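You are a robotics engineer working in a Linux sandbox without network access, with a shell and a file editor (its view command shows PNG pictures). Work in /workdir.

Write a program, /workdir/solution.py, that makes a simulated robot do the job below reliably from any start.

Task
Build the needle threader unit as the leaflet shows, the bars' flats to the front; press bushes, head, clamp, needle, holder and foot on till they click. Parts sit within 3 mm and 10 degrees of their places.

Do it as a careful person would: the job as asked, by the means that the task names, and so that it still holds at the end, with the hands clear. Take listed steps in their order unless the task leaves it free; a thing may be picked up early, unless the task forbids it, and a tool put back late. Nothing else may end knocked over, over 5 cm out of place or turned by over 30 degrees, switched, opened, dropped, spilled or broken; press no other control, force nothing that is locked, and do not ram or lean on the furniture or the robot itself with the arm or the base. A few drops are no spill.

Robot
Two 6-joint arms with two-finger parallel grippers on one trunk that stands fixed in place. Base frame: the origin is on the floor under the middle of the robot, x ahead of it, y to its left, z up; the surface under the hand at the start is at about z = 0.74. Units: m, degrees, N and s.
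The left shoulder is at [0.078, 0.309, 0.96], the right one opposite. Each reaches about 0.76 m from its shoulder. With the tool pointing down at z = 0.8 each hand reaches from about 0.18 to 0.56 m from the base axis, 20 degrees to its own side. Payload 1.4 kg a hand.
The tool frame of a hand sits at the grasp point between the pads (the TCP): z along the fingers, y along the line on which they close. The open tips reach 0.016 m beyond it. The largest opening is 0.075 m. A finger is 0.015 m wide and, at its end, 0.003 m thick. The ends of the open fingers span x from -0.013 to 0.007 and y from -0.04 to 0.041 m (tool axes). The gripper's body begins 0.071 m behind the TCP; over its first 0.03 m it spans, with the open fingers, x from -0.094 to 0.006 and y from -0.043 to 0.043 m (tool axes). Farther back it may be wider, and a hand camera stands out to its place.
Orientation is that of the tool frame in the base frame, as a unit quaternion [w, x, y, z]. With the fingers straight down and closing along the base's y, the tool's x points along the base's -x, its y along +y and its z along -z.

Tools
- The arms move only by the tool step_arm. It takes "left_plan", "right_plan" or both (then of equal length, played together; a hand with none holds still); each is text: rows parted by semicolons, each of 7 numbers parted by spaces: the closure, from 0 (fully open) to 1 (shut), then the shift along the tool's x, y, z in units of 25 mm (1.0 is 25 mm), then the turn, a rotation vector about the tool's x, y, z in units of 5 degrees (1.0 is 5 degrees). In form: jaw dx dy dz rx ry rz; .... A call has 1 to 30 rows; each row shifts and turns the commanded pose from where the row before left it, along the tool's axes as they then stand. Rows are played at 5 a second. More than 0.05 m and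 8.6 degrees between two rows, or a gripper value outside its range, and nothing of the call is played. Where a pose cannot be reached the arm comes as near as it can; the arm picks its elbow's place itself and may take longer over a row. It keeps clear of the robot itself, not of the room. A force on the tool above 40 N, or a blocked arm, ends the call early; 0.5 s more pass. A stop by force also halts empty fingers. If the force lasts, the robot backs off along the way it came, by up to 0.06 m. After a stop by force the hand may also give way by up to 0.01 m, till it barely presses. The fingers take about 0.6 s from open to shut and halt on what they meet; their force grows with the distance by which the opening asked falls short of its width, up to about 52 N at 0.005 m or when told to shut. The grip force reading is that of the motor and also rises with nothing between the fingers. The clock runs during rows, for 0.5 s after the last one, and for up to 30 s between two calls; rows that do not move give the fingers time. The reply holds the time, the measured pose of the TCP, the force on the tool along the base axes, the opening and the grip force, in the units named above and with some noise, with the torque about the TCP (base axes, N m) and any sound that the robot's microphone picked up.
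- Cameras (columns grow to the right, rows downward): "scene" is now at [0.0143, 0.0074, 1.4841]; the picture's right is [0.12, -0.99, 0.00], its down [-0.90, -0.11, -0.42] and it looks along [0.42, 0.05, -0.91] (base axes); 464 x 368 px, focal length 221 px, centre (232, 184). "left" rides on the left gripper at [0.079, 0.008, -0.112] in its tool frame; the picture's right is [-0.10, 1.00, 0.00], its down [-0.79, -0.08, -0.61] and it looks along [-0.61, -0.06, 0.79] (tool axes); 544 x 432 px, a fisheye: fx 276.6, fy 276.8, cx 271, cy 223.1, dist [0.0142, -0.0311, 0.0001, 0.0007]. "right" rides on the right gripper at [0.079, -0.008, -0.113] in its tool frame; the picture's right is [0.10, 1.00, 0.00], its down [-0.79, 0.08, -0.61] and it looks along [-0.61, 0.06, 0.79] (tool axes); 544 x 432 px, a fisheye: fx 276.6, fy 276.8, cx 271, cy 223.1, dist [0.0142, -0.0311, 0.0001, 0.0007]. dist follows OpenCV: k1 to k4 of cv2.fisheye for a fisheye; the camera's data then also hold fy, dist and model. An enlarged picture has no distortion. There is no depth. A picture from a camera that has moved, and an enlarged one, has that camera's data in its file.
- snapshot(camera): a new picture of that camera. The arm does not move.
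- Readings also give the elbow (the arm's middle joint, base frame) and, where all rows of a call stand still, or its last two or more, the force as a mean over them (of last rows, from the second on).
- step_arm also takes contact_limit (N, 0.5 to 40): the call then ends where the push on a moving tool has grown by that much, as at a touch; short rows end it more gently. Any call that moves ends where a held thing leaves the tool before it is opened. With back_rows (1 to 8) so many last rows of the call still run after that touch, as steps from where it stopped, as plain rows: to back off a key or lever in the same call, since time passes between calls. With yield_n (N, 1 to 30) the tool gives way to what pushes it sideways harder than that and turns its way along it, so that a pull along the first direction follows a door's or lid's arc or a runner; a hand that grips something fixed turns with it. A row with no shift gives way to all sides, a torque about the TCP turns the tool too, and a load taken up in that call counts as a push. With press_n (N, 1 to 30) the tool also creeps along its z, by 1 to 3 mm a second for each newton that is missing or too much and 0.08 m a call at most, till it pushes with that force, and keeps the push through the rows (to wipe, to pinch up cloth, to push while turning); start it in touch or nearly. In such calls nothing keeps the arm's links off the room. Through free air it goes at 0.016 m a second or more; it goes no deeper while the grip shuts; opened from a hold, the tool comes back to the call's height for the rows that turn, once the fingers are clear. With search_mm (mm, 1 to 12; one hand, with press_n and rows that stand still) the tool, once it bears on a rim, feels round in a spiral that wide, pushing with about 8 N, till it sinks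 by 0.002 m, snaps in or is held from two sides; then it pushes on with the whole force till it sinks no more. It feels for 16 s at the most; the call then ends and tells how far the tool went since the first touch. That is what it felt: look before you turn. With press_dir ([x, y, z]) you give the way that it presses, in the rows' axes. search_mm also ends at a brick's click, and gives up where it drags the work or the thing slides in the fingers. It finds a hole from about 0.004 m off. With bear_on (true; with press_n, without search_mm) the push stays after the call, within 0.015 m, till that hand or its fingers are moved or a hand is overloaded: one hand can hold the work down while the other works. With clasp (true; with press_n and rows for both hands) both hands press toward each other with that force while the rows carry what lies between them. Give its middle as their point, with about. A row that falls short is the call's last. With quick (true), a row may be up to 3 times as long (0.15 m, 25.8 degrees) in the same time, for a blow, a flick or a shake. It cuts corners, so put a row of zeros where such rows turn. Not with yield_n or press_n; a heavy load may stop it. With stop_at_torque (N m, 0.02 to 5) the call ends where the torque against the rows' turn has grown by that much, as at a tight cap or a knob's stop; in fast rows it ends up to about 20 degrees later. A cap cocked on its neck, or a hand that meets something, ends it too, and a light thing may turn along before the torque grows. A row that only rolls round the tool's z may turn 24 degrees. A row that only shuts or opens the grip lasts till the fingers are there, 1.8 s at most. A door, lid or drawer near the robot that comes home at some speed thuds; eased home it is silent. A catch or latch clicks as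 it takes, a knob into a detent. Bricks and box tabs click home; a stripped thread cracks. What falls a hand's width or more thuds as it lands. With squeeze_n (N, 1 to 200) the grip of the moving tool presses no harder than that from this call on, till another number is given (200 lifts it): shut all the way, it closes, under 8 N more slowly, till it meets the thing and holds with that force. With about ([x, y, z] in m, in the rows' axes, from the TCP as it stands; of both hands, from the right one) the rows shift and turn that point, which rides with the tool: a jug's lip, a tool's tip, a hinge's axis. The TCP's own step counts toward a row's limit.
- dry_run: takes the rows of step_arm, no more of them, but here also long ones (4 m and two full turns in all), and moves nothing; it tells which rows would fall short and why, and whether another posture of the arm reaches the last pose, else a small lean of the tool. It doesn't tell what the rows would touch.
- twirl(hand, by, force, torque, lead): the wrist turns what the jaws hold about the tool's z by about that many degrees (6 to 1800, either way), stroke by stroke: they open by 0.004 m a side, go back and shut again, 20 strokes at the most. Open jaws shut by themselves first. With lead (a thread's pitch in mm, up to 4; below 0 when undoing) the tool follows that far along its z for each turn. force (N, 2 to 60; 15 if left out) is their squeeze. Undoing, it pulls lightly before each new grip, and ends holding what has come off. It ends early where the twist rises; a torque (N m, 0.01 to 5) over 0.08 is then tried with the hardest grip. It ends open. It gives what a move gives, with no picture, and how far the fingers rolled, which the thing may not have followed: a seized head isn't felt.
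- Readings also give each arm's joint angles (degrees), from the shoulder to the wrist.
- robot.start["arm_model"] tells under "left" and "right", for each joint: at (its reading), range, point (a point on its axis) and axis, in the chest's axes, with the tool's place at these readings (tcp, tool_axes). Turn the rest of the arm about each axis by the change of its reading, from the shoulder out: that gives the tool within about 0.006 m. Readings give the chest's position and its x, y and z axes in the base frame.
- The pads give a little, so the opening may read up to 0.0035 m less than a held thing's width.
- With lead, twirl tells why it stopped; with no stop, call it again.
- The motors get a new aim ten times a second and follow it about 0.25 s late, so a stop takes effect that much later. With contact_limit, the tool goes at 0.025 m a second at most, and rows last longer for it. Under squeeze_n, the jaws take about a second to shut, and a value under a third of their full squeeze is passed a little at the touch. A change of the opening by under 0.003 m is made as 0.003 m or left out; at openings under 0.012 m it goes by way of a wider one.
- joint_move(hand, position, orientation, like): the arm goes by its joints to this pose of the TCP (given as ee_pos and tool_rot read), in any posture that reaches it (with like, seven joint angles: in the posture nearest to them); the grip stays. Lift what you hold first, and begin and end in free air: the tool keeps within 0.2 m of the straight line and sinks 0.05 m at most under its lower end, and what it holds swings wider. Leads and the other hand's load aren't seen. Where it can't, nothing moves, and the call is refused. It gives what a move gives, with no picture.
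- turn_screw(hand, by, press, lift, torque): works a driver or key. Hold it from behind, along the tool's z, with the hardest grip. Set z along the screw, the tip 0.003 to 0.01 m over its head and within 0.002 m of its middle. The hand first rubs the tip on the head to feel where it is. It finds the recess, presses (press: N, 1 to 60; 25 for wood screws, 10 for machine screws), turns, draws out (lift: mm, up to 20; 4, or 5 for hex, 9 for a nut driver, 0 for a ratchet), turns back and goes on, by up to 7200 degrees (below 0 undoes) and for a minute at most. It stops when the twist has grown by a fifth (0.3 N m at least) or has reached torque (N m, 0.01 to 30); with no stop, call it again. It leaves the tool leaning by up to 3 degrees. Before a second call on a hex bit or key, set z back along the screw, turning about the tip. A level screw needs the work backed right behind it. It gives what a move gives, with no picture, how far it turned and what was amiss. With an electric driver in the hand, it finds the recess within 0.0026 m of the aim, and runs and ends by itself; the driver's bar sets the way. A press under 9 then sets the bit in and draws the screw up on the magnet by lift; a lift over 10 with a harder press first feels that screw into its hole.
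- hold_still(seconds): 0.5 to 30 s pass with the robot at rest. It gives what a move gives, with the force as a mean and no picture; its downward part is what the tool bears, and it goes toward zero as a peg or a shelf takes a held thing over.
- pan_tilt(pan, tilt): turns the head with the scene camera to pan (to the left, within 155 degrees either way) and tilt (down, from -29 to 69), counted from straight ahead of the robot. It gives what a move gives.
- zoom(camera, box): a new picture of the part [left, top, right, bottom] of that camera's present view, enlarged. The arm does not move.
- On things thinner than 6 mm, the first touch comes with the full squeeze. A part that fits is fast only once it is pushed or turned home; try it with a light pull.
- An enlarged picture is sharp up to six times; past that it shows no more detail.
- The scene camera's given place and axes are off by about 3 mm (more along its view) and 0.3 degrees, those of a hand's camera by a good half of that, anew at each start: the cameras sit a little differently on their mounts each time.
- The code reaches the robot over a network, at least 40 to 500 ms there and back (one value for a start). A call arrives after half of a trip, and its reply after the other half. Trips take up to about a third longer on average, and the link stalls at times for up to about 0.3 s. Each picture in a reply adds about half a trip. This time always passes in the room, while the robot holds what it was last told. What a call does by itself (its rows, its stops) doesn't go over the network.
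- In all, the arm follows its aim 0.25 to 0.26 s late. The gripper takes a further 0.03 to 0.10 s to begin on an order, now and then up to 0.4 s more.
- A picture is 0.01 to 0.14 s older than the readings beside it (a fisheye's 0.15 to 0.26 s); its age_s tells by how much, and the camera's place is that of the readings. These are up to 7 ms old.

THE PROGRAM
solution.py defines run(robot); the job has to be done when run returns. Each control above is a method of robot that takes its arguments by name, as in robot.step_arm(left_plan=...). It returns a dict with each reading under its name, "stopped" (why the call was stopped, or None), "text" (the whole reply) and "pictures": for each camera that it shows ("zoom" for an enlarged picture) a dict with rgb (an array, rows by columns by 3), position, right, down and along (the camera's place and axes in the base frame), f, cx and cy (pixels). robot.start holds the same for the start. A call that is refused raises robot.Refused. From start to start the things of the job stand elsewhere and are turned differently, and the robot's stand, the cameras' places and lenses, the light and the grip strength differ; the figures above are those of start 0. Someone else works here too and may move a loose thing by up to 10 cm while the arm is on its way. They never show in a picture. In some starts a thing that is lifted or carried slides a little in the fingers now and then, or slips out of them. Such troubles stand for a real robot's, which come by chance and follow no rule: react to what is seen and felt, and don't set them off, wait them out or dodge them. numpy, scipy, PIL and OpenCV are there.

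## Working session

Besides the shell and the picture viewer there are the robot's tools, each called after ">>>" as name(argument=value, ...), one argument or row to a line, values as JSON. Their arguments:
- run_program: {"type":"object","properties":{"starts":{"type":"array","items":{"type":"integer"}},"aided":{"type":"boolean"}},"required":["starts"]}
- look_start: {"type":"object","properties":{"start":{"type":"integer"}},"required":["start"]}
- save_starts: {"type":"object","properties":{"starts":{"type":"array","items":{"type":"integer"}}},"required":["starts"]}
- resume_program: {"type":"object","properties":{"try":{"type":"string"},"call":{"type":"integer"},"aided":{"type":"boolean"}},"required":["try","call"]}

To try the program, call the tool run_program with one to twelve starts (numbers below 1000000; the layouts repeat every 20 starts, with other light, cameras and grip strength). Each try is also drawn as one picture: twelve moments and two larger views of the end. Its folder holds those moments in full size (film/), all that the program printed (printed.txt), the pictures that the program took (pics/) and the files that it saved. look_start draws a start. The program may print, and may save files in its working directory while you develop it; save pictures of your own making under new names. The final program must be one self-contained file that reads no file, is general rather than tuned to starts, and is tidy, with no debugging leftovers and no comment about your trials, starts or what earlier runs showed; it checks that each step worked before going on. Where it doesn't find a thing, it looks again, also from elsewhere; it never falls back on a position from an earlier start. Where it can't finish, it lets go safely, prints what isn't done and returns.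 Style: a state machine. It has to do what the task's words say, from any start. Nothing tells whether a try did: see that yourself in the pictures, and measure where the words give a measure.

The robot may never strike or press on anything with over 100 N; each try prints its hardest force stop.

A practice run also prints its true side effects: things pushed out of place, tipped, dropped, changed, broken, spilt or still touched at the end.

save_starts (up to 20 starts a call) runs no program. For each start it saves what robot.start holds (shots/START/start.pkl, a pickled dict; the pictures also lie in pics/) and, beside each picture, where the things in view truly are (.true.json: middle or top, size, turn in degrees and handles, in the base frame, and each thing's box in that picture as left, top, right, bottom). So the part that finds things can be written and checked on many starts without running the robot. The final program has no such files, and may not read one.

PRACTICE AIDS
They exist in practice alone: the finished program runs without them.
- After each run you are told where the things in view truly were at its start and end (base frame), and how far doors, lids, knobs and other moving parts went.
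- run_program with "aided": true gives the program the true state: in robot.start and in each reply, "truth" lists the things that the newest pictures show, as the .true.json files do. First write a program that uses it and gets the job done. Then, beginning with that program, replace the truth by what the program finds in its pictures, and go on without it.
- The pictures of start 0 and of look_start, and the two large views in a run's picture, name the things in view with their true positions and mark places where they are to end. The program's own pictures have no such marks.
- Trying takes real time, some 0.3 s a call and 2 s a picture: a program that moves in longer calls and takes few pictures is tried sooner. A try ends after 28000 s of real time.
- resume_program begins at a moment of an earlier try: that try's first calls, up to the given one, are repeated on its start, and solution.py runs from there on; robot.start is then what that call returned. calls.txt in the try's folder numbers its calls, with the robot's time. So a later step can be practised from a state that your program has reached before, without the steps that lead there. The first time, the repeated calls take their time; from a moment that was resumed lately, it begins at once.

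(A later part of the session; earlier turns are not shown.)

```bash
cd /workdir && ls && ls dev src && wc -l src/* && cat /tmp/r1.txt | tail -40
```

```text
dev
pics
runs
shots
solution.py
src
start0
dev:
__pycache__
blocks.py
build.sh
bundle.py
ck.py
ed.py
errs.pkl
exp1.py
exp2.py
exp3.py
final.py
full.py
grips.py
groups.pkl
harness.py
kin0.py
kin1.py
lags.py
ld.py
lib0.py
lib1.py
mont.py
needle1.py
ov.py
plantest.py
plays.py
plot.py
poses.pkl
presses.py
pv.py
routetest.py
scans.py
scantest.py
setup.py
show.py
sl.py
slideeval.py
slides.py
slidetest.py
spec.pkl
stuck.py
summ.py
v037.py

src:
s1_geometry.py
s2_shapes.py
s3_model.py
s4_vision.py
s5_hand.py
s6_bench.py
s7_plan.py
s8_job.py
  118 src/s1_geometry.py
  180 src/s2_shapes.py
   96 src/s3_model.py
  267 src/s4_vision.py
  292 src/s5_hand.py
  219 src/s6_bench.py
  234 src/s7_plan.py
  452 src/s8_job.py
 1858 total
13:0 148s relay(fo)
19:1 57s
3:2 111s
0:3 97s
1:4 79s
2:5 58s
4:6 49s
```

```bash
cd /workdir && cat src/s1*.py src/s2*.py
```

```text
import re
from itertools import islice, product

import numpy as np
import cv2
from scipy.linalg import block_diag
from scipy.spatial import ConvexHull
from scipy.spatial.transform import Rotation

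DEG = np.pi / 180
UP = np.array([0.0, 0.0, 1.0])


# ---------------------------------------------------------------- poses (mm, radians)

def pose(place=(0, 0, 0), axes=None):
    result = np.eye(4)
    result[:3, 3] = place
    if axes is not None:
        result[:3, :3] = axes
    return result


def turn(vector):
    return cv2.Rodrigues(np.array(vector, float))[0]


def inverse(T):
    return pose(-T[:3, :3].T @ T[:3, 3], T[:3, :3].T)


def carry(T, points):
    return np.asarray(points, float) @ T[:3, :3].T + T[:3, 3]


def stepped(T, step):
    """T shifted by step[:3] and turned by step[3:], both in its own axes."""
    return T @ pose(step[:3], turn(step[3:]))


def step_between(A, B):
    D = inverse(A) @ B
    return np.r_[D[:3, 3], Rotation.from_matrix(D[:3, :3]).as_rotvec()]


def raised(T, height):
    return pose(UP * height) @ T


def unit(v):
    return v / np.maximum(np.linalg.norm(v, axis=-1, keepdims=True), 1e-9)


def spread(shift, degrees):
    """Covariance of a pose from the standard deviations of its shift and its turn."""
    return np.diag(np.r_[np.ones(3) * shift, np.ones(3) * degrees * DEG] ** 2)


# ---------------------------------------------------------------- arm kinematics (side: +1 left, -1 right)

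JOINT_RANGE = np.array([[-148, 173], [-88, 118], [38, 175], [-88, 88], [2, 178], [-118, 118]]) * DEG
UPPER_ARM, FOREARM, FOREARM_BEND = 264.0, np.hypot(245, 60), np.arctan2(60, 245)


def about(axis, angle):
    return turn(np.eye(3)[axis] * angle)


def tool_axes(yaw, lean):
    """Fingers down, then leaning forward by lean, then swung about the vertical by yaw (degrees)."""
    return about(2, yaw * DEG) @ about(1, np.pi - lean * DEG)


def joint_frames(side, q):
    """The point and the axis of each joint, and the tool's pose."""
    swing = about(2, q[0])
    out, across = swing[:, 0], swing[:, 1]
    elbow_angle, wrist_angle = q[1] + q[2] - FOREARM_BEND, q[1] + q[2] + q[3] - np.pi / 2
    base = np.array([60.0, 300 * side, 960])
    shoulder = base + 20 * out
    elbow = shoulder + UPPER_ARM * (np.sin(q[1]) * out + np.cos(q[1]) * UP)
    wrist = elbow + FOREARM * (np.sin(elbow_angle) * out + np.cos(elbow_angle) * UP)
    link = swing @ about(1, wrist_angle)
    centre = wrist + 74 * link[:, 0]
    axes = link @ about(2, np.pi / 2 - q[4]) @ about(0, q[5]) @ about(1, np.pi / 2)
    return (np.array([base, shoulder, elbow, wrist, centre, centre]), np.array([UP, across, across, across, -link[:, 2], axes[:, 2]]),
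            pose(centre + axes @ [44, 0, 166.3], axes))


def forward(side, q):
    return joint_frames(side, q)[2]


def jacobian(side, q):
    """Shift and turn of the tool, in base axes, for each joint's turn."""
    points, axes, tool = joint_frames(side, q)
    return np.r_[np.cross(axes, tool[:3, 3] - points).T, axes.T]


def joints(side, T):
    """The joint angles for a tool pose, or None where the arm is too short."""
    centre = carry(T, [-44, 0, -166.3]) - [60, 300 * side, 960]
    swing = np.arctan2(centre[1], centre[0])
    M = about(2, -swing) @ T[:3, :3] @ about(1, -np.pi / 2)
    wrist_angle = np.arctan2(-M[2, 0], M[0, 0])
    out, up = np.hypot(*centre[:2]) - 20 - 74 * np.cos(wrist_angle), centre[2] + 74 * np.sin(wrist_angle)
    cosine = (out ** 2 + up ** 2 - UPPER_ARM ** 2 - FOREARM ** 2) / (2 * UPPER_ARM * FOREARM)
    if abs(cosine) > 1:
        return None
    bend = np.arccos(cosine)
    shoulder = np.arctan2(out, up) - np.arctan2(FOREARM * np.sin(bend), UPPER_ARM + FOREARM * cosine)
    elbow = bend + FOREARM_BEND
    return np.array([swing, shoulder, elbow, wrist_angle - shoulder - elbow + np.pi / 2, np.arccos(M[1, 0]), np.arctan2(-M[1, 2], M[1, 1])])


def joint_margin(q):
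    """How far, in degrees, the joints stay from their stops; q may be None for a pose beyond reach."""
    return -99.0 if q is None else min((q - JOINT_RANGE[:, 0]).min(), (JOINT_RANGE[:, 1] - q).min()) / DEG


# ---------------------------------------------------------------- shapes

class Solid:
    """A convex body lofted through rings of points: its bounding planes and its edges.

    An edge is a row of two ends, the normals of its two faces, how far it lies under the
    surface, and a wire radius. A hollow one is the mouth of a hole and hides nothing.
    """

    def __init__(self, rings, hollow=False):
        rings = np.array(rings, float)
        after = np.roll(rings, -1, axis=1)
        sides = unit(np.cross(after[1:] - rings[:-1], rings[1:] - after[:-1]))
        self.centre = rings.mean((0, 1))
        if np.sum(sides * (rings[:-1] - self.centre)) * (-1 if hollow else 1) < 0:
            sides = -sides
        axis = rings[-1].mean(0) - rings[0].mean(0)
        caps = [unit(np.cross(r - r.mean(0), a - r.mean(0)).sum(0)) for r, a in zip(rings[[0, -1]], after[[0, -1]])]
        caps = [np.tile(c * np.sign(c @ axis) * s, (rings.shape[1], 1)) for c, s in zip(caps, (-1, 1))]
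        faces = np.concatenate([[caps[0]], sides, [caps[1]]])
        sunk = (rings[-1, 0, 2] - rings[..., 2:]) * hollow
        edges = np.concatenate([rings, after, faces[:-1], faces[1:], sunk, 0 * sunk], axis=2)
        if hollow:
            self.edges, self.planes = edges[1:].reshape(-1, 14), None
        else:
            upright = np.concatenate([rings[:-1], rings[1:], np.roll(sides, 1, axis=1), sides, sunk[1:], sunk[1:]], axis=2)
            self.edges = np.concatenate([edges, upright]).reshape(-1, 14)
            normals = np.concatenate([sides.reshape(-1, 3), caps[0][:1], caps[1][:1]])
            self.planes = np.c_[normals, (rings.reshape(-1, 3) @ normals.T).max(0)]
        self.points = rings.reshape(-1, 3)


class Wire:
    """A round wire along a path; only its outline shows."""

    def __init__(self, path, thickness):
        count = len(path) - 1
        self.points, self.planes = path, None
        self.edges = np.concatenate([np.c_[path[:-1], path[1:], np.zeros((count, 7)), np.full(count, side * thickness / 2)]
                                     for side in (-1, 1)])


def circle(x, y, diameter, sides=24, flat=None):
    """A polygon; with flat, its front is cut off at that distance from the middle."""
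    angles = np.arange(sides) * 2 * np.pi / sides
    if flat is not None:
        angles = np.linspace(-1, 1, sides) * np.arccos(-2 * flat / diameter)
    return np.c_[x + diameter / 2 * np.cos(angles), y + diameter / 2 * np.sin(angles)]


def oblong(x0, x1, y0, y1, radius):
    corners = (x1 - radius, y1 - radius), (x0 + radius, y1 - radius), (x0 + radius, y0 + radius), (x1 - radius, y0 + radius)
    count = 5 if radius > 1.2 else 2
    return np.concatenate([np.array(c) + radius * np.c_[np.cos(a), np.sin(a)] for k, c in enumerate(corners)
                           for a in [(k + np.linspace(0, 1, count)) * np.pi / 2]])


def ring_at(outline, z, inset=0.0):
    along = unit(np.roll(outline, -1, axis=0) - outline)
    inward = np.c_[-along[:, 1], along[:, 0]]
    before = np.roll(inward, 1, axis=0)
    outline = outline + inset * (inward + before) / (1 + np.sum(inward * before, axis=1, keepdims=True))
    return np.c_[outline, np.full(len(outline), z)]


def prism(outline, z0, z1, under=0.0, over=0.0):
    """An upright prism with bevels of those widths under and over it."""
    foot = [ring_at(outline, z0, under), ring_at(outline, z0 + under)] if under else [ring_at(outline, z0)]
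    head = [ring_at(outline, z1 - over), ring_at(outline, z1, over)] if over else [ring_at(outline, z1)]
    return Solid(foot + head)


def rod(x, y, diameter, z0, z1, under=0.0, over=0.0, sides=24, flat=None):
    return prism(circle(x, y, diameter, sides, flat), z0, z1, under, over)


def box(x0, x1, y0, y1, z0, z1, radius=0.1, under=0.0, over=0.0):
    return prism(oblong(x0, x1, y0, y1, radius), z0, z1, under, over)


def hole(x, y, diameter, z, bevel, sides=24, flat=None):
    outline = circle(x, y, diameter, sides, flat)
    return Solid([ring_at(outline, z - bevel - 1), ring_at(outline, z - bevel), ring_at(outline, z, -bevel)], hollow=True)


def pin(x, z, diameter, y0, y1):
    """A rod that lies along y."""
    outline = circle(x, z, diameter)
    return Solid([ring_at(outline, y)[:, [0, 2, 1]] for y in (y0, y1)])


def beam(x0, y0, z0, x1, y1, z1, width, height):
    """A bar of oblong section between two points."""
    ends = np.array([[x0, y0, z0], [x1, y1, z1]], float)
    side = unit(np.cross(UP, ends[1] - ends[0]))
    top = unit(np.cross(ends[1] - ends[0], side))
    return Solid([[end + a * width / 2 * side + b * height / 2 * top for a, b in ((1, 1), (-1, 1), (-1, -1), (1, -1))] for end in ends])


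def coil(diameter, thickness, z0, z1, turns, phase):
    t = np.linspace(0, 1, 24 * round(abs(turns)))
    angles = 2 * np.pi * (turns * t + phase)
    return Wire(np.c_[diameter / 2 * np.cos(angles), diameter / 2 * np.sin(angles), z0 + (z1 - z0) * t], thickness)


class Shape:
    """Solids that move as one, with their edges cut into short pieces."""

    def __init__(self, *solids):
        self.solids = solids
        self.blocking = [s for s in solids if s.planes is not None]
        self.points = np.concatenate([s.points for s in solids])
        self.bounds = self.points.min(0), self.points.max(0)
        edges = np.concatenate([s.edges for s in solids])
        counts = np.ceil(np.linalg.norm(edges[:, 3:6] - edges[:, :3], axis=1) / 5).astype(int)
        self.source = np.repeat(np.arange(len(edges)), counts)
        self.share = 1 / counts[self.source]
        self.begin = (np.arange(len(self.source)) - np.repeat(np.cumsum(counts) - counts, counts)) * self.share
        self.edges = edges[self.source]
        span = self.edges[:, 3:6] - self.edges[:, :3]
        self.edges[:, :3] += span * self.begin[:, None]
        self.edges[:, 3:6] = span * self.share[:, None]
        self.crease = np.sum(self.edges[:, 6:9] * self.edges[:, 9:12], axis=1) < np.cos(35 * DEG)
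        self.low = np.array([s.points.min(0) for s in self.blocking]).reshape(-1, 3)
        self.high = np.array([s.points.max(0) for s in self.blocking]).reshape(-1, 3)
        self.dots = self.edges[np.unique(np.round(self.edges[:, :3] / 1.2), axis=0, return_index=True)[1], :3]

    def reaches(self, T, place, distance):
        """Whether the shape's bounds, at pose T, come that near to the place."""
        local = carry(inverse(T), place)
        return np.linalg.norm(local - np.clip(local, *self.bounds)) < distance

    def distance(self, points, limit):
        """About how far the nearest of the points is from the solids, up to the limit."""
        points = points[np.all((points > self.bounds[0] - limit) & (points < self.bounds[1] + limit), axis=1)]
        near = np.all((points > self.low[:, None] - limit) & (points < self.high[:, None] + limit), axis=2)
        return min([limit] + [(points[which] @ solid.planes[:, :3].T - solid.planes[:, 3]).max(1).min()
                              for solid, which in zip(self.blocking, near) if which.any()])

    def gap(self, other, T, limit):
        """The room, up to the limit, between this shape and another one whose pose in these axes is T."""
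        middle = carry(T, (other.bounds[0] + other.bounds[1]) / 2)
        half = np.abs(T[:3, :3]) @ (other.bounds[1] - other.bounds[0]) / 2 + limit
        if np.any((middle - half > self.bounds[1]) | (middle + half < self.bounds[0])):
            return limit
        return min(self.distance(carry(T, other.dots), limit), other.distance(carry(inverse(T), self.dots), limit))

    def hides(self, points, eye):
        """Which of the points this shape hides from the eye (all in its own axes)."""
        hidden = np.zeros(len(points), bool)
        rays = eye - points
        slopes = 1 / np.where(np.abs(rays) < 1e-9, 1e-9, rays)
        a, b = (self.low[:, None] - points) * slopes, (self.high[:, None] - points) * slopes
        near = np.maximum(np.minimum(a, b).max(2), 0) < np.minimum(np.maximum(a, b).min(2), 1)
        for solid, which in zip(self.blocking, near):
            which = np.flatnonzero(which & ~hidden)
            if len(which):
                rate = rays[which] @ solid.planes[:, :3].T
                reach = (solid.planes[:, 3] - 0.06 - points[which] @ solid.planes[:, :3].T) / np.where(rate == 0, 1e-9, rate)
                hidden[which] = np.where(rate < 0, reach, 0).max(1) < np.where(rate >= 0, reach, 1).min(1)
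        return hidden


class Body:
    """Something with a pose in its parent's axes: a part, a hand, a finger, a camera."""

    def __init__(self, name, local, parent=None, shape=None, weight=1.0):
        self.name, self.local, self.parent, self.shape, self.weight = name, local, parent, shape, weight
        self.cov = None

    def world(self):
        return self.local if self.parent is None else self.parent.world() @ self.local

    def rides_on(self, other):
        return self is other or (self.parent is not None and self.parent.rides_on(other))

    def attach(self, parent, cov):
        self.local, self.parent, self.cov = inverse(parent.world()) @ self.world(), parent, cov
```

```bash
cd /workdir && cat src/s3*.py src/s4*.py
```

```text
# ---------------------------------------------------------------- the kit (mm; x to the rear, y to the left, z up)

TABLE = -13.0
BOARD_HEIGHT = 753.0


def make_shapes():
    return dict(
        mat=Shape(box(-170, 120, -305, 305, -3, 0.2)),
        room=Shape(box(-500, 500, -900, 900, -40, TABLE), box(-175, 125, -310, 310, TABLE, -1), beam(215, -40, 20, 335, -40, 280, 560, 30)),
        frame=Shape(box(-55, 55, -75, 75, 0.2, 14, 6, 0, 1),
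                    box(-21, 34, -32, 42, 14.2, 26, 4, 0, 0.5), box(-21, 34, -32, 42, 26, 35, 4, 0, 0.5),
                    box(31, 42, -32, 42, 14.2, 96, 1, 0, 0.8), box(12, 31, 36, 42, 35, 86.5, 0.5),
                    box(-21, 40, -32, 42, 86.5, 96, 4, 0, 0.8), rod(-8, 32, 4, 96, 130, 0, 0.8),
                    hole(-2, -12, 11.8, 96, 1, 12), hole(17, -12, 11.8, 96, 1, 12), hole(-8, 16, 5.5, 96, 1, 12),
                    hole(-2, -12, 7.75, 35, 1.1, 12, 2.7), hole(17, -12, 7.75, 35, 1.1, 12, 2.7), hole(-8, 16, 5.5, 35, 1, 12, 1.95),
                    rod(24, 12, 6.8, 96, 96.7), rod(24, 34, 6.8, 96, 96.7)),
        stands=Shape(rod(0, -135, 11, 0.2, 8.2), rod(0, -200, 13, 0.2, 8.2), rod(0, -265, 11, 0.2, 8.2), rod(70, 200, 10.5, 0.2, 8.2), rod(0, 225, 9, 0.2, 8.2),
                     rod(-60, -135, 11, 0.2, 8.2), rod(-60, -200, 13, 0.2, 8.2), rod(-60, -265, 13, 0.2, 8.2), rod(-60, 135, 9.2, 0.2, 8.2),
                     rod(0, 135, 9.2, 0.2, 8.2), rod(0, 151, 9, 0.2, 8.2), box(-4, 4, 161, 169, 0.2, 8.2), box(-64, -56, 143, 149, 0.2, 9),
                     box(57, 83, 122, 148, 0.2, 24.2, 3, 0, 0.9), box(57, 83, -148, -122, 0.2, 24.2, 3, 0, 0.9), box(57, 83, -213, -187, 0.2, 24.2, 3, 0, 0.9),
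                     box(-129, -111, -144, -126, 0.2, 8.2, 3, 0, 0.8),
                     box(-133, -107, 122, 148, 0.2, 12.2, 3, 0, 0.8), hole(-120, 135, 12.5, 12.2, 0.9, 12),
                     box(-133, -107, 172, 198, 0.2, 12.2, 3, 0, 0.8), hole(-120, 185, 12.5, 12.2, 0.9, 12)),
        bush=Shape(rod(0, 0, 11.1, 0, 9, 0.6), rod(0, 0, 16, 9, 17, 0.4, 0.4), hole(0, 0, 7.35, 17, 1.25)),
        shaft=Shape(rod(0, 0, 4.8, 0, 109, 0.5, 0.3, 12, 1.6), rod(0, 0, 3.5, 109, 117.6, 0, 0.5, 12, 1.1)),
        needle_bar=Shape(rod(0, 0, 7, 0, 122, 0.6, 0.4, 12, 2.4), rod(0, 0, 5.2, 122, 130.5, 0, 0.6, 12, 1.7)),
        presser_bar=Shape(rod(0, 0, 7, 0, 156, 0.6, 0.4, 12, 2.4), rod(0, 0, 5.2, 156, 164.5, 0, 0.6, 12, 1.7)),
        oil_ring=Shape(rod(0, 0, 14, 0, 7, 0.6, 0.7), hole(0, 0, 7.5, 7, 0.8)),
        presser_collar=Shape(rod(0, 0, 14, 0, 8, 0.4, 0.4), hole(0, 0, 7.4, 8, 0.8)),
        stop_collar=Shape(rod(0, 0, 11, 0, 8, 0.4, 0.4), hole(0, 0, 5.2, 8, 0.8)),
        presser_spring=Shape(coil(11.3, 1.2, 0.6, 33.4, 9.5, 0.5)),
        return_spring=Shape(coil(8.85, 0.9, 0.5, 21.5, 7.5, 0.5)),
        lever=Shape(box(-6.3, 6.3, -6.5, 21.5, 0, 8, 6, 0.4, 0.5), box(-6, 6, 20.5, 36, 0, 9.8, 1.3, 1, 1), hole(0, 0, 5.55, 8, 0.6, 12), hole(0, 16, 5, 8, 0.6, 12)),
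        head=Shape(rod(0, 0, 8.8, 0, 11.9, 0.3, 0.3), box(-3.4, 2.9, 3.6, 15, 0.9, 12, 0.8, 0.7, 0.7), box(-1.3, 1.4, -13.2, -4, 1.4, 8.2),
                   beam(-0.6, -12, 4.6, 12.8, -19.8, 4.6, 2.6, 6.4), box(7.5, 13.4, -22.4, -17.7, 8, 11.8), box(-4.4, -2.6, -12.3, -7.1, 5, 10.8)),
        clamp=Shape(box(-5, 5, -6.5, 6.5, 0, 9, 1.3, 0.3, 0.3), box(-5, 5, -6.5, 6.5, 9, 17.9, 1.3, 0, 0.3), hole(0, 0, 2.4, 17.9, 1.6, 8),
                    pin(0, 12.9, 4, -13.4, -6.5), pin(0, 12.9, 7.1, -18.5, -13.4)),
        needle=Shape(rod(0, 0, 2, 0, 12.7, 0.2, 0.3), rod(0, 0, 1, 12.7, 37.7, 0, 0.4)),
        holder=Shape(box(-6, 6, -6, 6, 0, 9, 1, 0.4, 0), box(-12.9, 5.9, -6, 6, 9, 14, 0.7, 0.4, 0.5), rod(-7.5, 0, 6, 14, 19.5, 0, 0.6, 12, 2),
                     box(5.8, 9.5, -2, 2, 4, 13, 0.5, 0.4, 0.4)),
        foot=Shape(box(-5.5, 5.5, -5.9, 5.9, 0, 7, 1), box(-6.7, 10.7, -7.8, 7.8, 7, 8.7), box(-15.9, -6.6, 2.5, 7.8, 7, 8.7), box(-15.9, -6.6, -7.8, -2.5, 7, 8.7),
                   beam(-15.5, 5.15, 8, -21.1, 5.15, 4.8, 5.2, 2), beam(-15.5, -5.15, 8, -21.1, -5.15, 4.8, 5.2, 2)),
    )


class Part(Body):
    """A part of the unit and how it is handled.

    home and seat: where its origin, the foot of its axis, is on the board and in the frame
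    onto: what carries it; entry: the height of its origin when the two first meet
    grip: where the fingers' lowest corner goes; width: what they then hold
    yaws: the directions from which it may be gripped, or None for a round part
    lift: the rise that frees it from its stand; press: the push (N) that sends it home with a click, if any
    """

    def __init__(self, name, home, seat, onto, entry, grip, width, yaws=None, lift=18, press=0):
        super().__init__(name, np.eye(4))
        self.home, self.seat, self.onto, self.gate = home, pose(seat), onto, entry - seat[2]
        self.grip, self.width, self.yaws, self.lift, self.press = np.array(grip, float), width, yaws, lift, press
        self.faint = 'spring' in name       # its coils are hard to tell apart in a picture
        self.weight = self.idle_weight = 0.15 if self.faint or name == 'lever' else 1      # how much it counts as a landmark
        self.roll = 7 if name == 'head' else 0      # how far, in degrees, closing fingers may turn it
        self.proof = 0.12 if self.faint else 0.25       # the share of its edges that must show
        self.squeeze = 20 if self.faint or name == 'oil ring' else 200
        self.known, self.done, self.failures = False, False, []

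    def put(self, parent, local):
        """Takes the part to be on its stand, where its place is well known, or, with no parent, to lie loose."""
        self.parent, self.local, self.known = parent, local, True
        self.cov = spread([0.15, 0.15, 0.05], 0.5) if parent else lying_spread(local, 3, 8)


def make_parts():
    """The parts in the leaflet's order."""
    bar, square, across = range(-32, 33, 8), (0,), (-90, 90)
    return [
        Part('rear bush', None, (17, -12, 87), 'frame', 96, (0, 0, 11.2), 16, press=27),
        Part('front bush', None, (-2, -12, 87), 'frame', 96, (0, 0, 11.2), 16, press=27),
        Part('presser bar', (70, -200, 0.2), (17, -12, 26), 'frame', 104, (0, 0, 90), 7, bar, lift=34),
        Part('needle bar', (70, -135, 0.2), (-2, -12, 26), 'frame', 104, (0, 0, 86), 7, bar, lift=34),
        Part('shaft', (70, 135, 0.2), (-8, 16, 26), 'frame', 96, (0, 0, 92), 4.8, bar, lift=34),
        Part('presser spring', (0, -200, 8.2), (17, -12, 104), 'presser bar', 190.5, (0, 0, 16), 12.5, lift=30),
        Part('return spring', (70, 200, 8.2), (-8, 16, 96), 'shaft', 143.5, (0, 0, 8), 9.8, lift=25),
        Part('oil ring', (0, -135, 8.2), (-2, -12, 104), 'needle bar', 156.5, (0, 0, 1.3), 14),
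        Part('lever', (0, 135, 8.2), (-8, 16, 118), 'shaft', 143.5, (0, 14.75, -1), 42.5, square),
        Part('presser collar', (0, -265, 8.2), (17, -12, 138), 'presser bar', 190.5, (0, 0, 1.3), 14),
        Part('stop collar', (0, 225, 8.2), (-8, 16, 126), 'shaft', 143.5, (0, 0, 1.6), 11),
        Part('head', (-60, 135, 8.2), (-8, 16, 135), 'shaft', 143.5, (0, 1.8, 2), 8.8, across, press=23),
        Part('clamp', (-60, -135, 8.2), (-2, -12, 148), 'needle bar', 156.5, (0, -6, 6), 25, square, press=23),
        Part('needle', (-120, -135, 0.2), (-2, -12, 158.3), 'clamp', 166, (0, 0, 10.4), 2, (*square, *across), press=17),
        Part('holder', (-60, -200, 8.2), (17, -12, 182), 'presser bar', 190.5, (0, 0, 2), 12, square, press=23),
        Part('foot', (-60, -265, 8.2), (9.5, -12, 196), 'holder', 201.5, (0, 0, 1.6), 15.6, square, press=23),
    ]


# ---------------------------------------------------------------- pictures and edge fitting

def camera_pose(picture):
    axes = np.column_stack([picture['right'], picture['down'], picture['along']])
    return pose(np.array(picture['position']) * 1000, Rotation.from_matrix(axes).as_matrix())


class View:
    """One picture, tied to the body of the camera that took it."""

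    BINS = 12

    def __init__(self, picture, camera, offset=None):
        self.camera, self.offset = camera, np.eye(4) if offset is None else offset
        self.rgb = np.asarray(picture['rgb'])
        self.image = self.rgb.astype(np.float32)
        self.size = np.array(self.rgb.shape[1::-1])
        self.focal = np.array([picture['f'], picture.get('fy', picture['f'])])
        self.centre = np.array([picture['cx'], picture['cy']])
        self.dist = picture.get('dist')
        self.spacing = 3.0 if self.focal[0] < 400 else 6.0
        self.maps = {}

    def world(self):
        return self.camera.world() @ self.offset

    def project(self, points):
        local = carry(inverse(self.world()), points)
        if self.dist is None:
            return self.centre + self.focal * local[..., :2] / np.maximum(local[..., 2:], 1e-3)
        off_axis = np.linalg.norm(local[..., :2], axis=-1, keepdims=True) + 1e-9
        angle = np.minimum(np.arctan2(off_axis, local[..., 2:]), 1.35)
        bent = angle * np.polyval(np.r_[self.dist[::-1], 1], angle ** 2)
        return self.centre + self.focal * local[..., :2] * bent / off_axis

    def rays(self, pixels):
        plane = (np.asarray(pixels, float) - self.centre) / self.focal
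        if self.dist is not None:
            plane = cv2.fisheye.undistortPoints(plane.reshape(-1, 1, 2), np.eye(3), np.array(self.dist)).reshape(plane.shape)
        return unit(np.concatenate([plane, np.ones_like(plane[..., :1])], axis=-1)) @ self.world()[:3, :3].T

    def on_level(self, pixels, height):
        eye, rays = self.world()[:3, 3], self.rays(pixels)
        return eye + rays * (height - eye[2]) / np.minimum(rays[..., 2:], -1e-3)

    def contains(self, pixels, margin=4):
        inside = np.all((pixels > margin) & (pixels < self.size - margin), axis=-1)
        if self.dist is not None:
            inside &= np.linalg.norm((pixels - self.centre) / self.focal, axis=-1) < 1.0
        return inside

    def takes_in(self, body):
        """Whether some of the body may be in the picture."""
        points = carry(body.world(), body.shape.dots[::5])
        return np.any(self.contains(self.project(points), -60) & ((points - self.world()[:3, 3]) @ self.world()[:3, 2] > 0))

    def box_round(self, places, width, shape=1.0):
        """A box for an enlargement: at least so wide, round the places, and shape times as high as wide."""
        pixels = np.clip(self.project(np.reshape(places, (-1, 3))), 0, self.size)
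        size = min(max(width, np.ptp(pixels, axis=0).max() + 0.6 * width), self.size.min()) * np.array([1, shape])
        corner = np.clip((pixels.min(0) + pixels.max(0) - size) / 2, 0, self.size - size).astype(int)
        return [int(v) for v in (*corner, *(corner + size))]

    def cover(self, bodies, rim=0):
        """A mask of the pixels that the bodies cover, widened by a rim."""
        mask = np.zeros(self.rgb.shape[:2], np.uint8)
        for body in bodies:
            for solid in body.shape.solids:
                cv2.fillConvexPoly(mask, cv2.convexHull(self.project(carry(body.world(), solid.points)).clip(-3000, 3000).astype(np.int32)), 1)
        return cv2.dilate(mask, np.ones((rim + 1, rim + 1)))

    def outline(self, body):
        """Evenly spaced points on those edges of the body that face the camera."""
        shape, T = body.shape, body.world()
        eye = carry(inverse(T), self.world()[:3, 3])
        start, span = shape.edges[:, :3], shape.edges[:, 3:6]
        sight = eye - start
        first, second = (np.einsum('ij,ij->i', sight, shape.edges[:, k:k + 3]) > 0 for k in (6, 9))
        which = np.flatnonzero((first != second) | (first & shape.crease) | (shape.edges[:, 13] != 0))
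        ends = self.project(carry(T, np.stack([start[which], start[which] + span[which]])))
        lengths = np.linalg.norm(ends[1] - ends[0], axis=1) * self.contains(ends, -30).all(0)
        total = np.cumsum(lengths)
        marks = np.arange(self.spacing / 2, lengths.sum(), self.spacing)
        index = np.searchsorted(total, marks)
        fraction, which = 1 - (total[index] - marks) / lengths[index], which[index]
        points = start[which] + span[which] * fraction[:, None]
        points += unit(np.cross(span[which], sight[which])) * shape.edges[which, 13:]
        rim = first[which] != second[which]
        return dict(points=carry(T, points), along=unit(span[which]) @ T[:3, :3].T, sunk=shape.edges[which, 12],
                    weight=body.weight * np.where(rim, 1.0, 0.6), piece=which, fraction=fraction)

    def samples(self, bodies, obstacles):
        """The visible edge points of the bodies; 'owner' tells whose each is."""
        parts = [self.outline(body) for body in bodies]
        found = {key: np.concatenate([p[key] for p in parts]) for key in parts[0]}
        found['owner'] = np.repeat(np.arange(len(bodies)), [len(p['sunk']) for p in parts])
        keep = self.contains(self.project(found['points']))
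        origins = found['points'] + found['sunk'][:, None] * UP
        for other in obstacles:
            back = inverse(other.world())
            keep[keep] = ~other.shape.hides(carry(back, origins[keep]), carry(back, self.world()[:3, 3]))
        return {key: value[keep] for key, value in found.items()}

    def linearise(self, points, along, riders, free):
        """Pixels of the points, their edge normals, and how the pixels follow steps of the free bodies."""
        pixels = self.project(points)
        rate = np.stack([self.project(points + 0.01 * e) - pixels for e in np.eye(3)], axis=2) / 0.01
        tangent = unit(np.einsum('nij,nj->ni', rate, along))
        columns = []
        for body, rides in zip(free, riders):
            T = body.world()
            sign = rides.astype(float) - self.camera.rides_on(body)
            spin = np.cross((points - T[:3, 3])[:, None], rate)
            columns.append(np.concatenate([rate @ T[:3, :3], spin @ T[:3, :3]], axis=2) * sign[:, None, None])
        return pixels, np.c_[-tangent[:, 1], tangent[:, 0]], np.concatenate(columns or [rate[..., :0]], axis=2)

    def edges_across(self, pixels, normals, reach):
        """Offsets and strengths (0 to 1) of the picture's edges along the normals through the pixels."""
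        offsets = np.arange(-reach - 2, reach + 3, dtype=np.float32)
        tangents = np.c_[normals[:, 1], -normals[:, 0]]
        lines = []
        for side in np.array([-0.4, 0, 0.4]) * self.spacing:
            grid = ((pixels + side * tangents - 0.5)[:, None] + normals[:, None] * offsets[:, None]).astype(np.float32)
            lines.append(cv2.remap(self.image, grid, None, cv2.INTER_CUBIC, borderMode=cv2.BORDER_REPLICATE))
        mean = sum(lines) / 3
        across = np.linalg.norm(mean[:, 2:] - mean[:, :-2], axis=2) / 2
        lengthwise = np.linalg.norm(lines[2] - lines[0], axis=2)[:, 2:-2] / (0.8 * self.spacing)
        before, middle, after = across[:, :-2], across[:, 1:-1], across[:, 2:]
        peak = (middle > before) & (middle >= after)
        shift = 0.5 * (before - after) / np.minimum(before - 2 * middle + after, -1e-6)
        clear = np.maximum(middle - 1.5 * lengthwise, 0) ** 2 * 121 / (mean[:, 2:-2].mean(2).clip(0) + 12)
        return offsets[2:-2] + np.clip(shift, -0.5, 0.5), peak * clear / (clear + 60)

    @staticmethod
    def bins(normals):
        return np.round(np.arctan2(normals[:, 1], normals[:, 0]) / np.pi * View.BINS).astype(int) % View.BINS

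    def closeness(self, width):
        """For each direction, a map of how near an edge of that direction is, less what chance gives."""
        if 'edges' not in self.maps:
            dx, dy = (cv2.Scharr(22 * np.sqrt(self.image + 12), cv2.CV_32F, *order) / 32 for order in ((1, 0), (0, 1)))
            strongest = np.argmax(dx * dx + dy * dy, axis=2)[..., None]
            dx, dy = (np.take_along_axis(d, strongest, 2)[..., 0] for d in (dx, dy))
            found = cv2.Canny((dx * 16).astype(np.int16), (dy * 16).astype(np.int16), 60, 100, L2gradient=True) > 0
            angle = np.arctan2(dy, dx) / np.pi * self.BINS
            self.maps['edges'] = [cv2.distanceTransform((~(found & (np.abs((angle - k + self.BINS / 2) % self.BINS - self.BINS / 2) < 1)))
                                                        .astype(np.uint8), cv2.DIST_L2, 3) for k in range(self.BINS)]
        if width not in self.maps:
            near = [np.maximum(1 - d / (2 * width), 0) for d in self.maps['edges']]
            window = (int(10 * width) | 1,) * 2
            self.maps[width] = np.stack([n - 0.7 * cv2.blur(n, window) for n in near])
        return self.maps[width]


class Fit:
    """Moves the free bodies, within their covariances, till the model's edges lie on the pictures' edges."""

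    def __init__(self, views, bodies, obstacles, free):
        self.views, self.bodies, self.obstacles, self.free = views, bodies, obstacles, free
        self.priors = [body.local for body in free]
        self.resample()

    def resample(self):
        self.sets = []
        for view in self.views:
            found = view.samples(self.bodies, self.obstacles)
            frames = np.array([inverse(body.world()) for body in self.bodies])[found['owner']]
            found['points'] = np.einsum('nij,nj->ni', frames[:, :3, :3], found['points']) + frames[:, :3, 3]
            found['along'] = np.einsum('nij,nj->ni', frames[:, :3, :3], found['along'])
            found['weight'] /= np.sqrt(1 + np.bincount(found['owner'])[found['owner']] / 60)
            if len(found['owner']):
                self.sets.append((view, found))

    def linearise(self, view, found):
        frames = np.array([body.world() for body in self.bodies])[found['owner']]
        points = np.einsum('nij,nj->ni', frames[:, :3, :3], found['points']) + frames[:, :3, 3]
        along = np.einsum('nij,nj->ni', frames[:, :3, :3], found['along'])
        riders = [np.array([body.rides_on(f) for body in self.bodies])[found['owner']] for f in self.free]
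        return view.linearise(points, along, riders, self.free)

    def prior(self):
        """The free bodies' offsets from their priors, and the inverse of their joint covariance."""
        information = np.zeros((6 * len(self.free),) * 2)
        for k, body in enumerate(self.free):
            information[6 * k:6 * k + 6, 6 * k:6 * k + 6] = np.linalg.inv(body.cov)
        return np.concatenate([step_between(p, body.local) for p, body in zip(self.priors, self.free)]), information

    def move(self, step):
        for k, body in enumerate(self.free):
            body.local = stepped(body.local, step[6 * k:6 * k + 6])

    def solve(self, loose=()):
        """Searches as widely as the covariances call for, then refines; the loose bodies are freed for that last part."""
        cov = block_diag(*(body.cov for body in self.free))
        blur = max([0] + [np.sqrt(np.percentile(np.einsum('nij,jk,nik->n', rates, cov, rates), 80))
                          for rates in (self.linearise(view, found)[2] for view, found in self.sets)])
        if blur > 2:
            self.search([width for width in (24, 12, 6) if width < 0.9 * blur] + [3])
        self.free, self.priors = self.free + list(loose), self.priors + [body.local for body in loose]
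        self.refine([4, 3, 2, 1.5, 1, 1] if loose else [3, 2, 1.5, 1, 1])

    def search(self, widths, count=1500):
        """A coarse-to-fine random search of the whole prior, for poses that are many pixels off."""
        random = np.random.default_rng(0)
        offset, information = self.prior()
        terms, stiffness = [], 0
        for view, found in self.sets:
            pixels, normals, rates = self.linearise(view, found)
            pick = random.permutation(len(pixels))[:400]
            bins = View.bins(normals[pick])
            terms.append((view, pixels[pick].astype(np.float32), rates[pick].astype(np.float32), bins, found['weight'][pick]))
            across = np.einsum('ni,nij->nj', normals, rates)
            stiffness = stiffness + across.T @ across / len(across) / len(self.sets)
        if not terms:
            return
        steps = random.multivariate_normal(-offset, np.linalg.inv(information), 2 * count)
        for width in np.repeat(widths, 2):
            score = -0.25 * np.einsum('ni,ij,nj->n', steps + offset, information, steps + offset)
            for view, pixels, rates, bins, weight in terms:
                u, v = (np.clip(pixels[:, k] + steps.astype(np.float32) @ rates[:, k].T, 0, view.size[k] - 1).astype(int) for k in (0, 1))
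                score += view.closeness(width)[bins, v, u] @ weight * 100 / (weight.sum() + 30)
            best = steps[np.argsort(-score)[:count // 25]]
            jitter = np.linalg.inv(4 * information + 8 * stiffness / width ** 2)
            steps = np.r_[best, np.repeat(best, 24, axis=0) + random.multivariate_normal(0 * offset, jitter, 24 * len(best))]
        self.move(steps[0])
        self.resample()

    def refine(self, widths):
        """Gauss-Newton with soft matches that narrow from width to width."""
        for width in widths:
            offset, information = self.prior()
            terms = []
            for view, found in self.sets:
                pixels, normals, rates = self.linearise(view, found)
                terms.append((np.einsum('ni,nij->nj', normals, rates), found['weight'],
                              *view.edges_across(pixels, normals, int(3 * width + 1))))
            step, total = 0 * offset, information
            for _ in range(4):
                total, pull = information.copy(), -information @ offset
                for rates, weight, places, strengths in terms:
                    match = strengths * np.exp(-0.5 * ((places - (rates @ step)[:, None]) / width) ** 2)
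                    match *= (weight / (match.sum(1) + 0.15) / max(width, 1.0) ** 2)[:, None]
                    total += (rates.T * match.sum(1)) @ rates
                    pull += rates.T @ (match * places).sum(1)
                step = np.linalg.solve(total, pull)
            self.move(step)
        self.cov = np.linalg.inv(total)

    def support(self, bodies, step=None):
        """The share of those bodies' visible edges that the pictures show, beyond chance, and their number.

        With a step of the free bodies, only the edges count that it would shift.
        """
        hits, chance, count = 0.0, 0.0, 0
        for view, found in self.sets:
            pixels, normals, rates = self.linearise(view, found)
            mine = np.array([body in bodies for body in self.bodies])[found['owner']]
            if step is not None:
                mine &= np.abs(np.einsum('ij,ij->i', normals, rates @ step)) > 2
            if mine.any():
                places, strengths = view.edges_across(pixels[mine], normals[mine], 12)
                hits += np.minimum((strengths * (np.abs(places) < 1.25)).sum(1), 1).sum()
                chance += strengths.sum() / 10
                count += mine.sum()
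        return (hits - chance) / max(count - chance, 1), count
```

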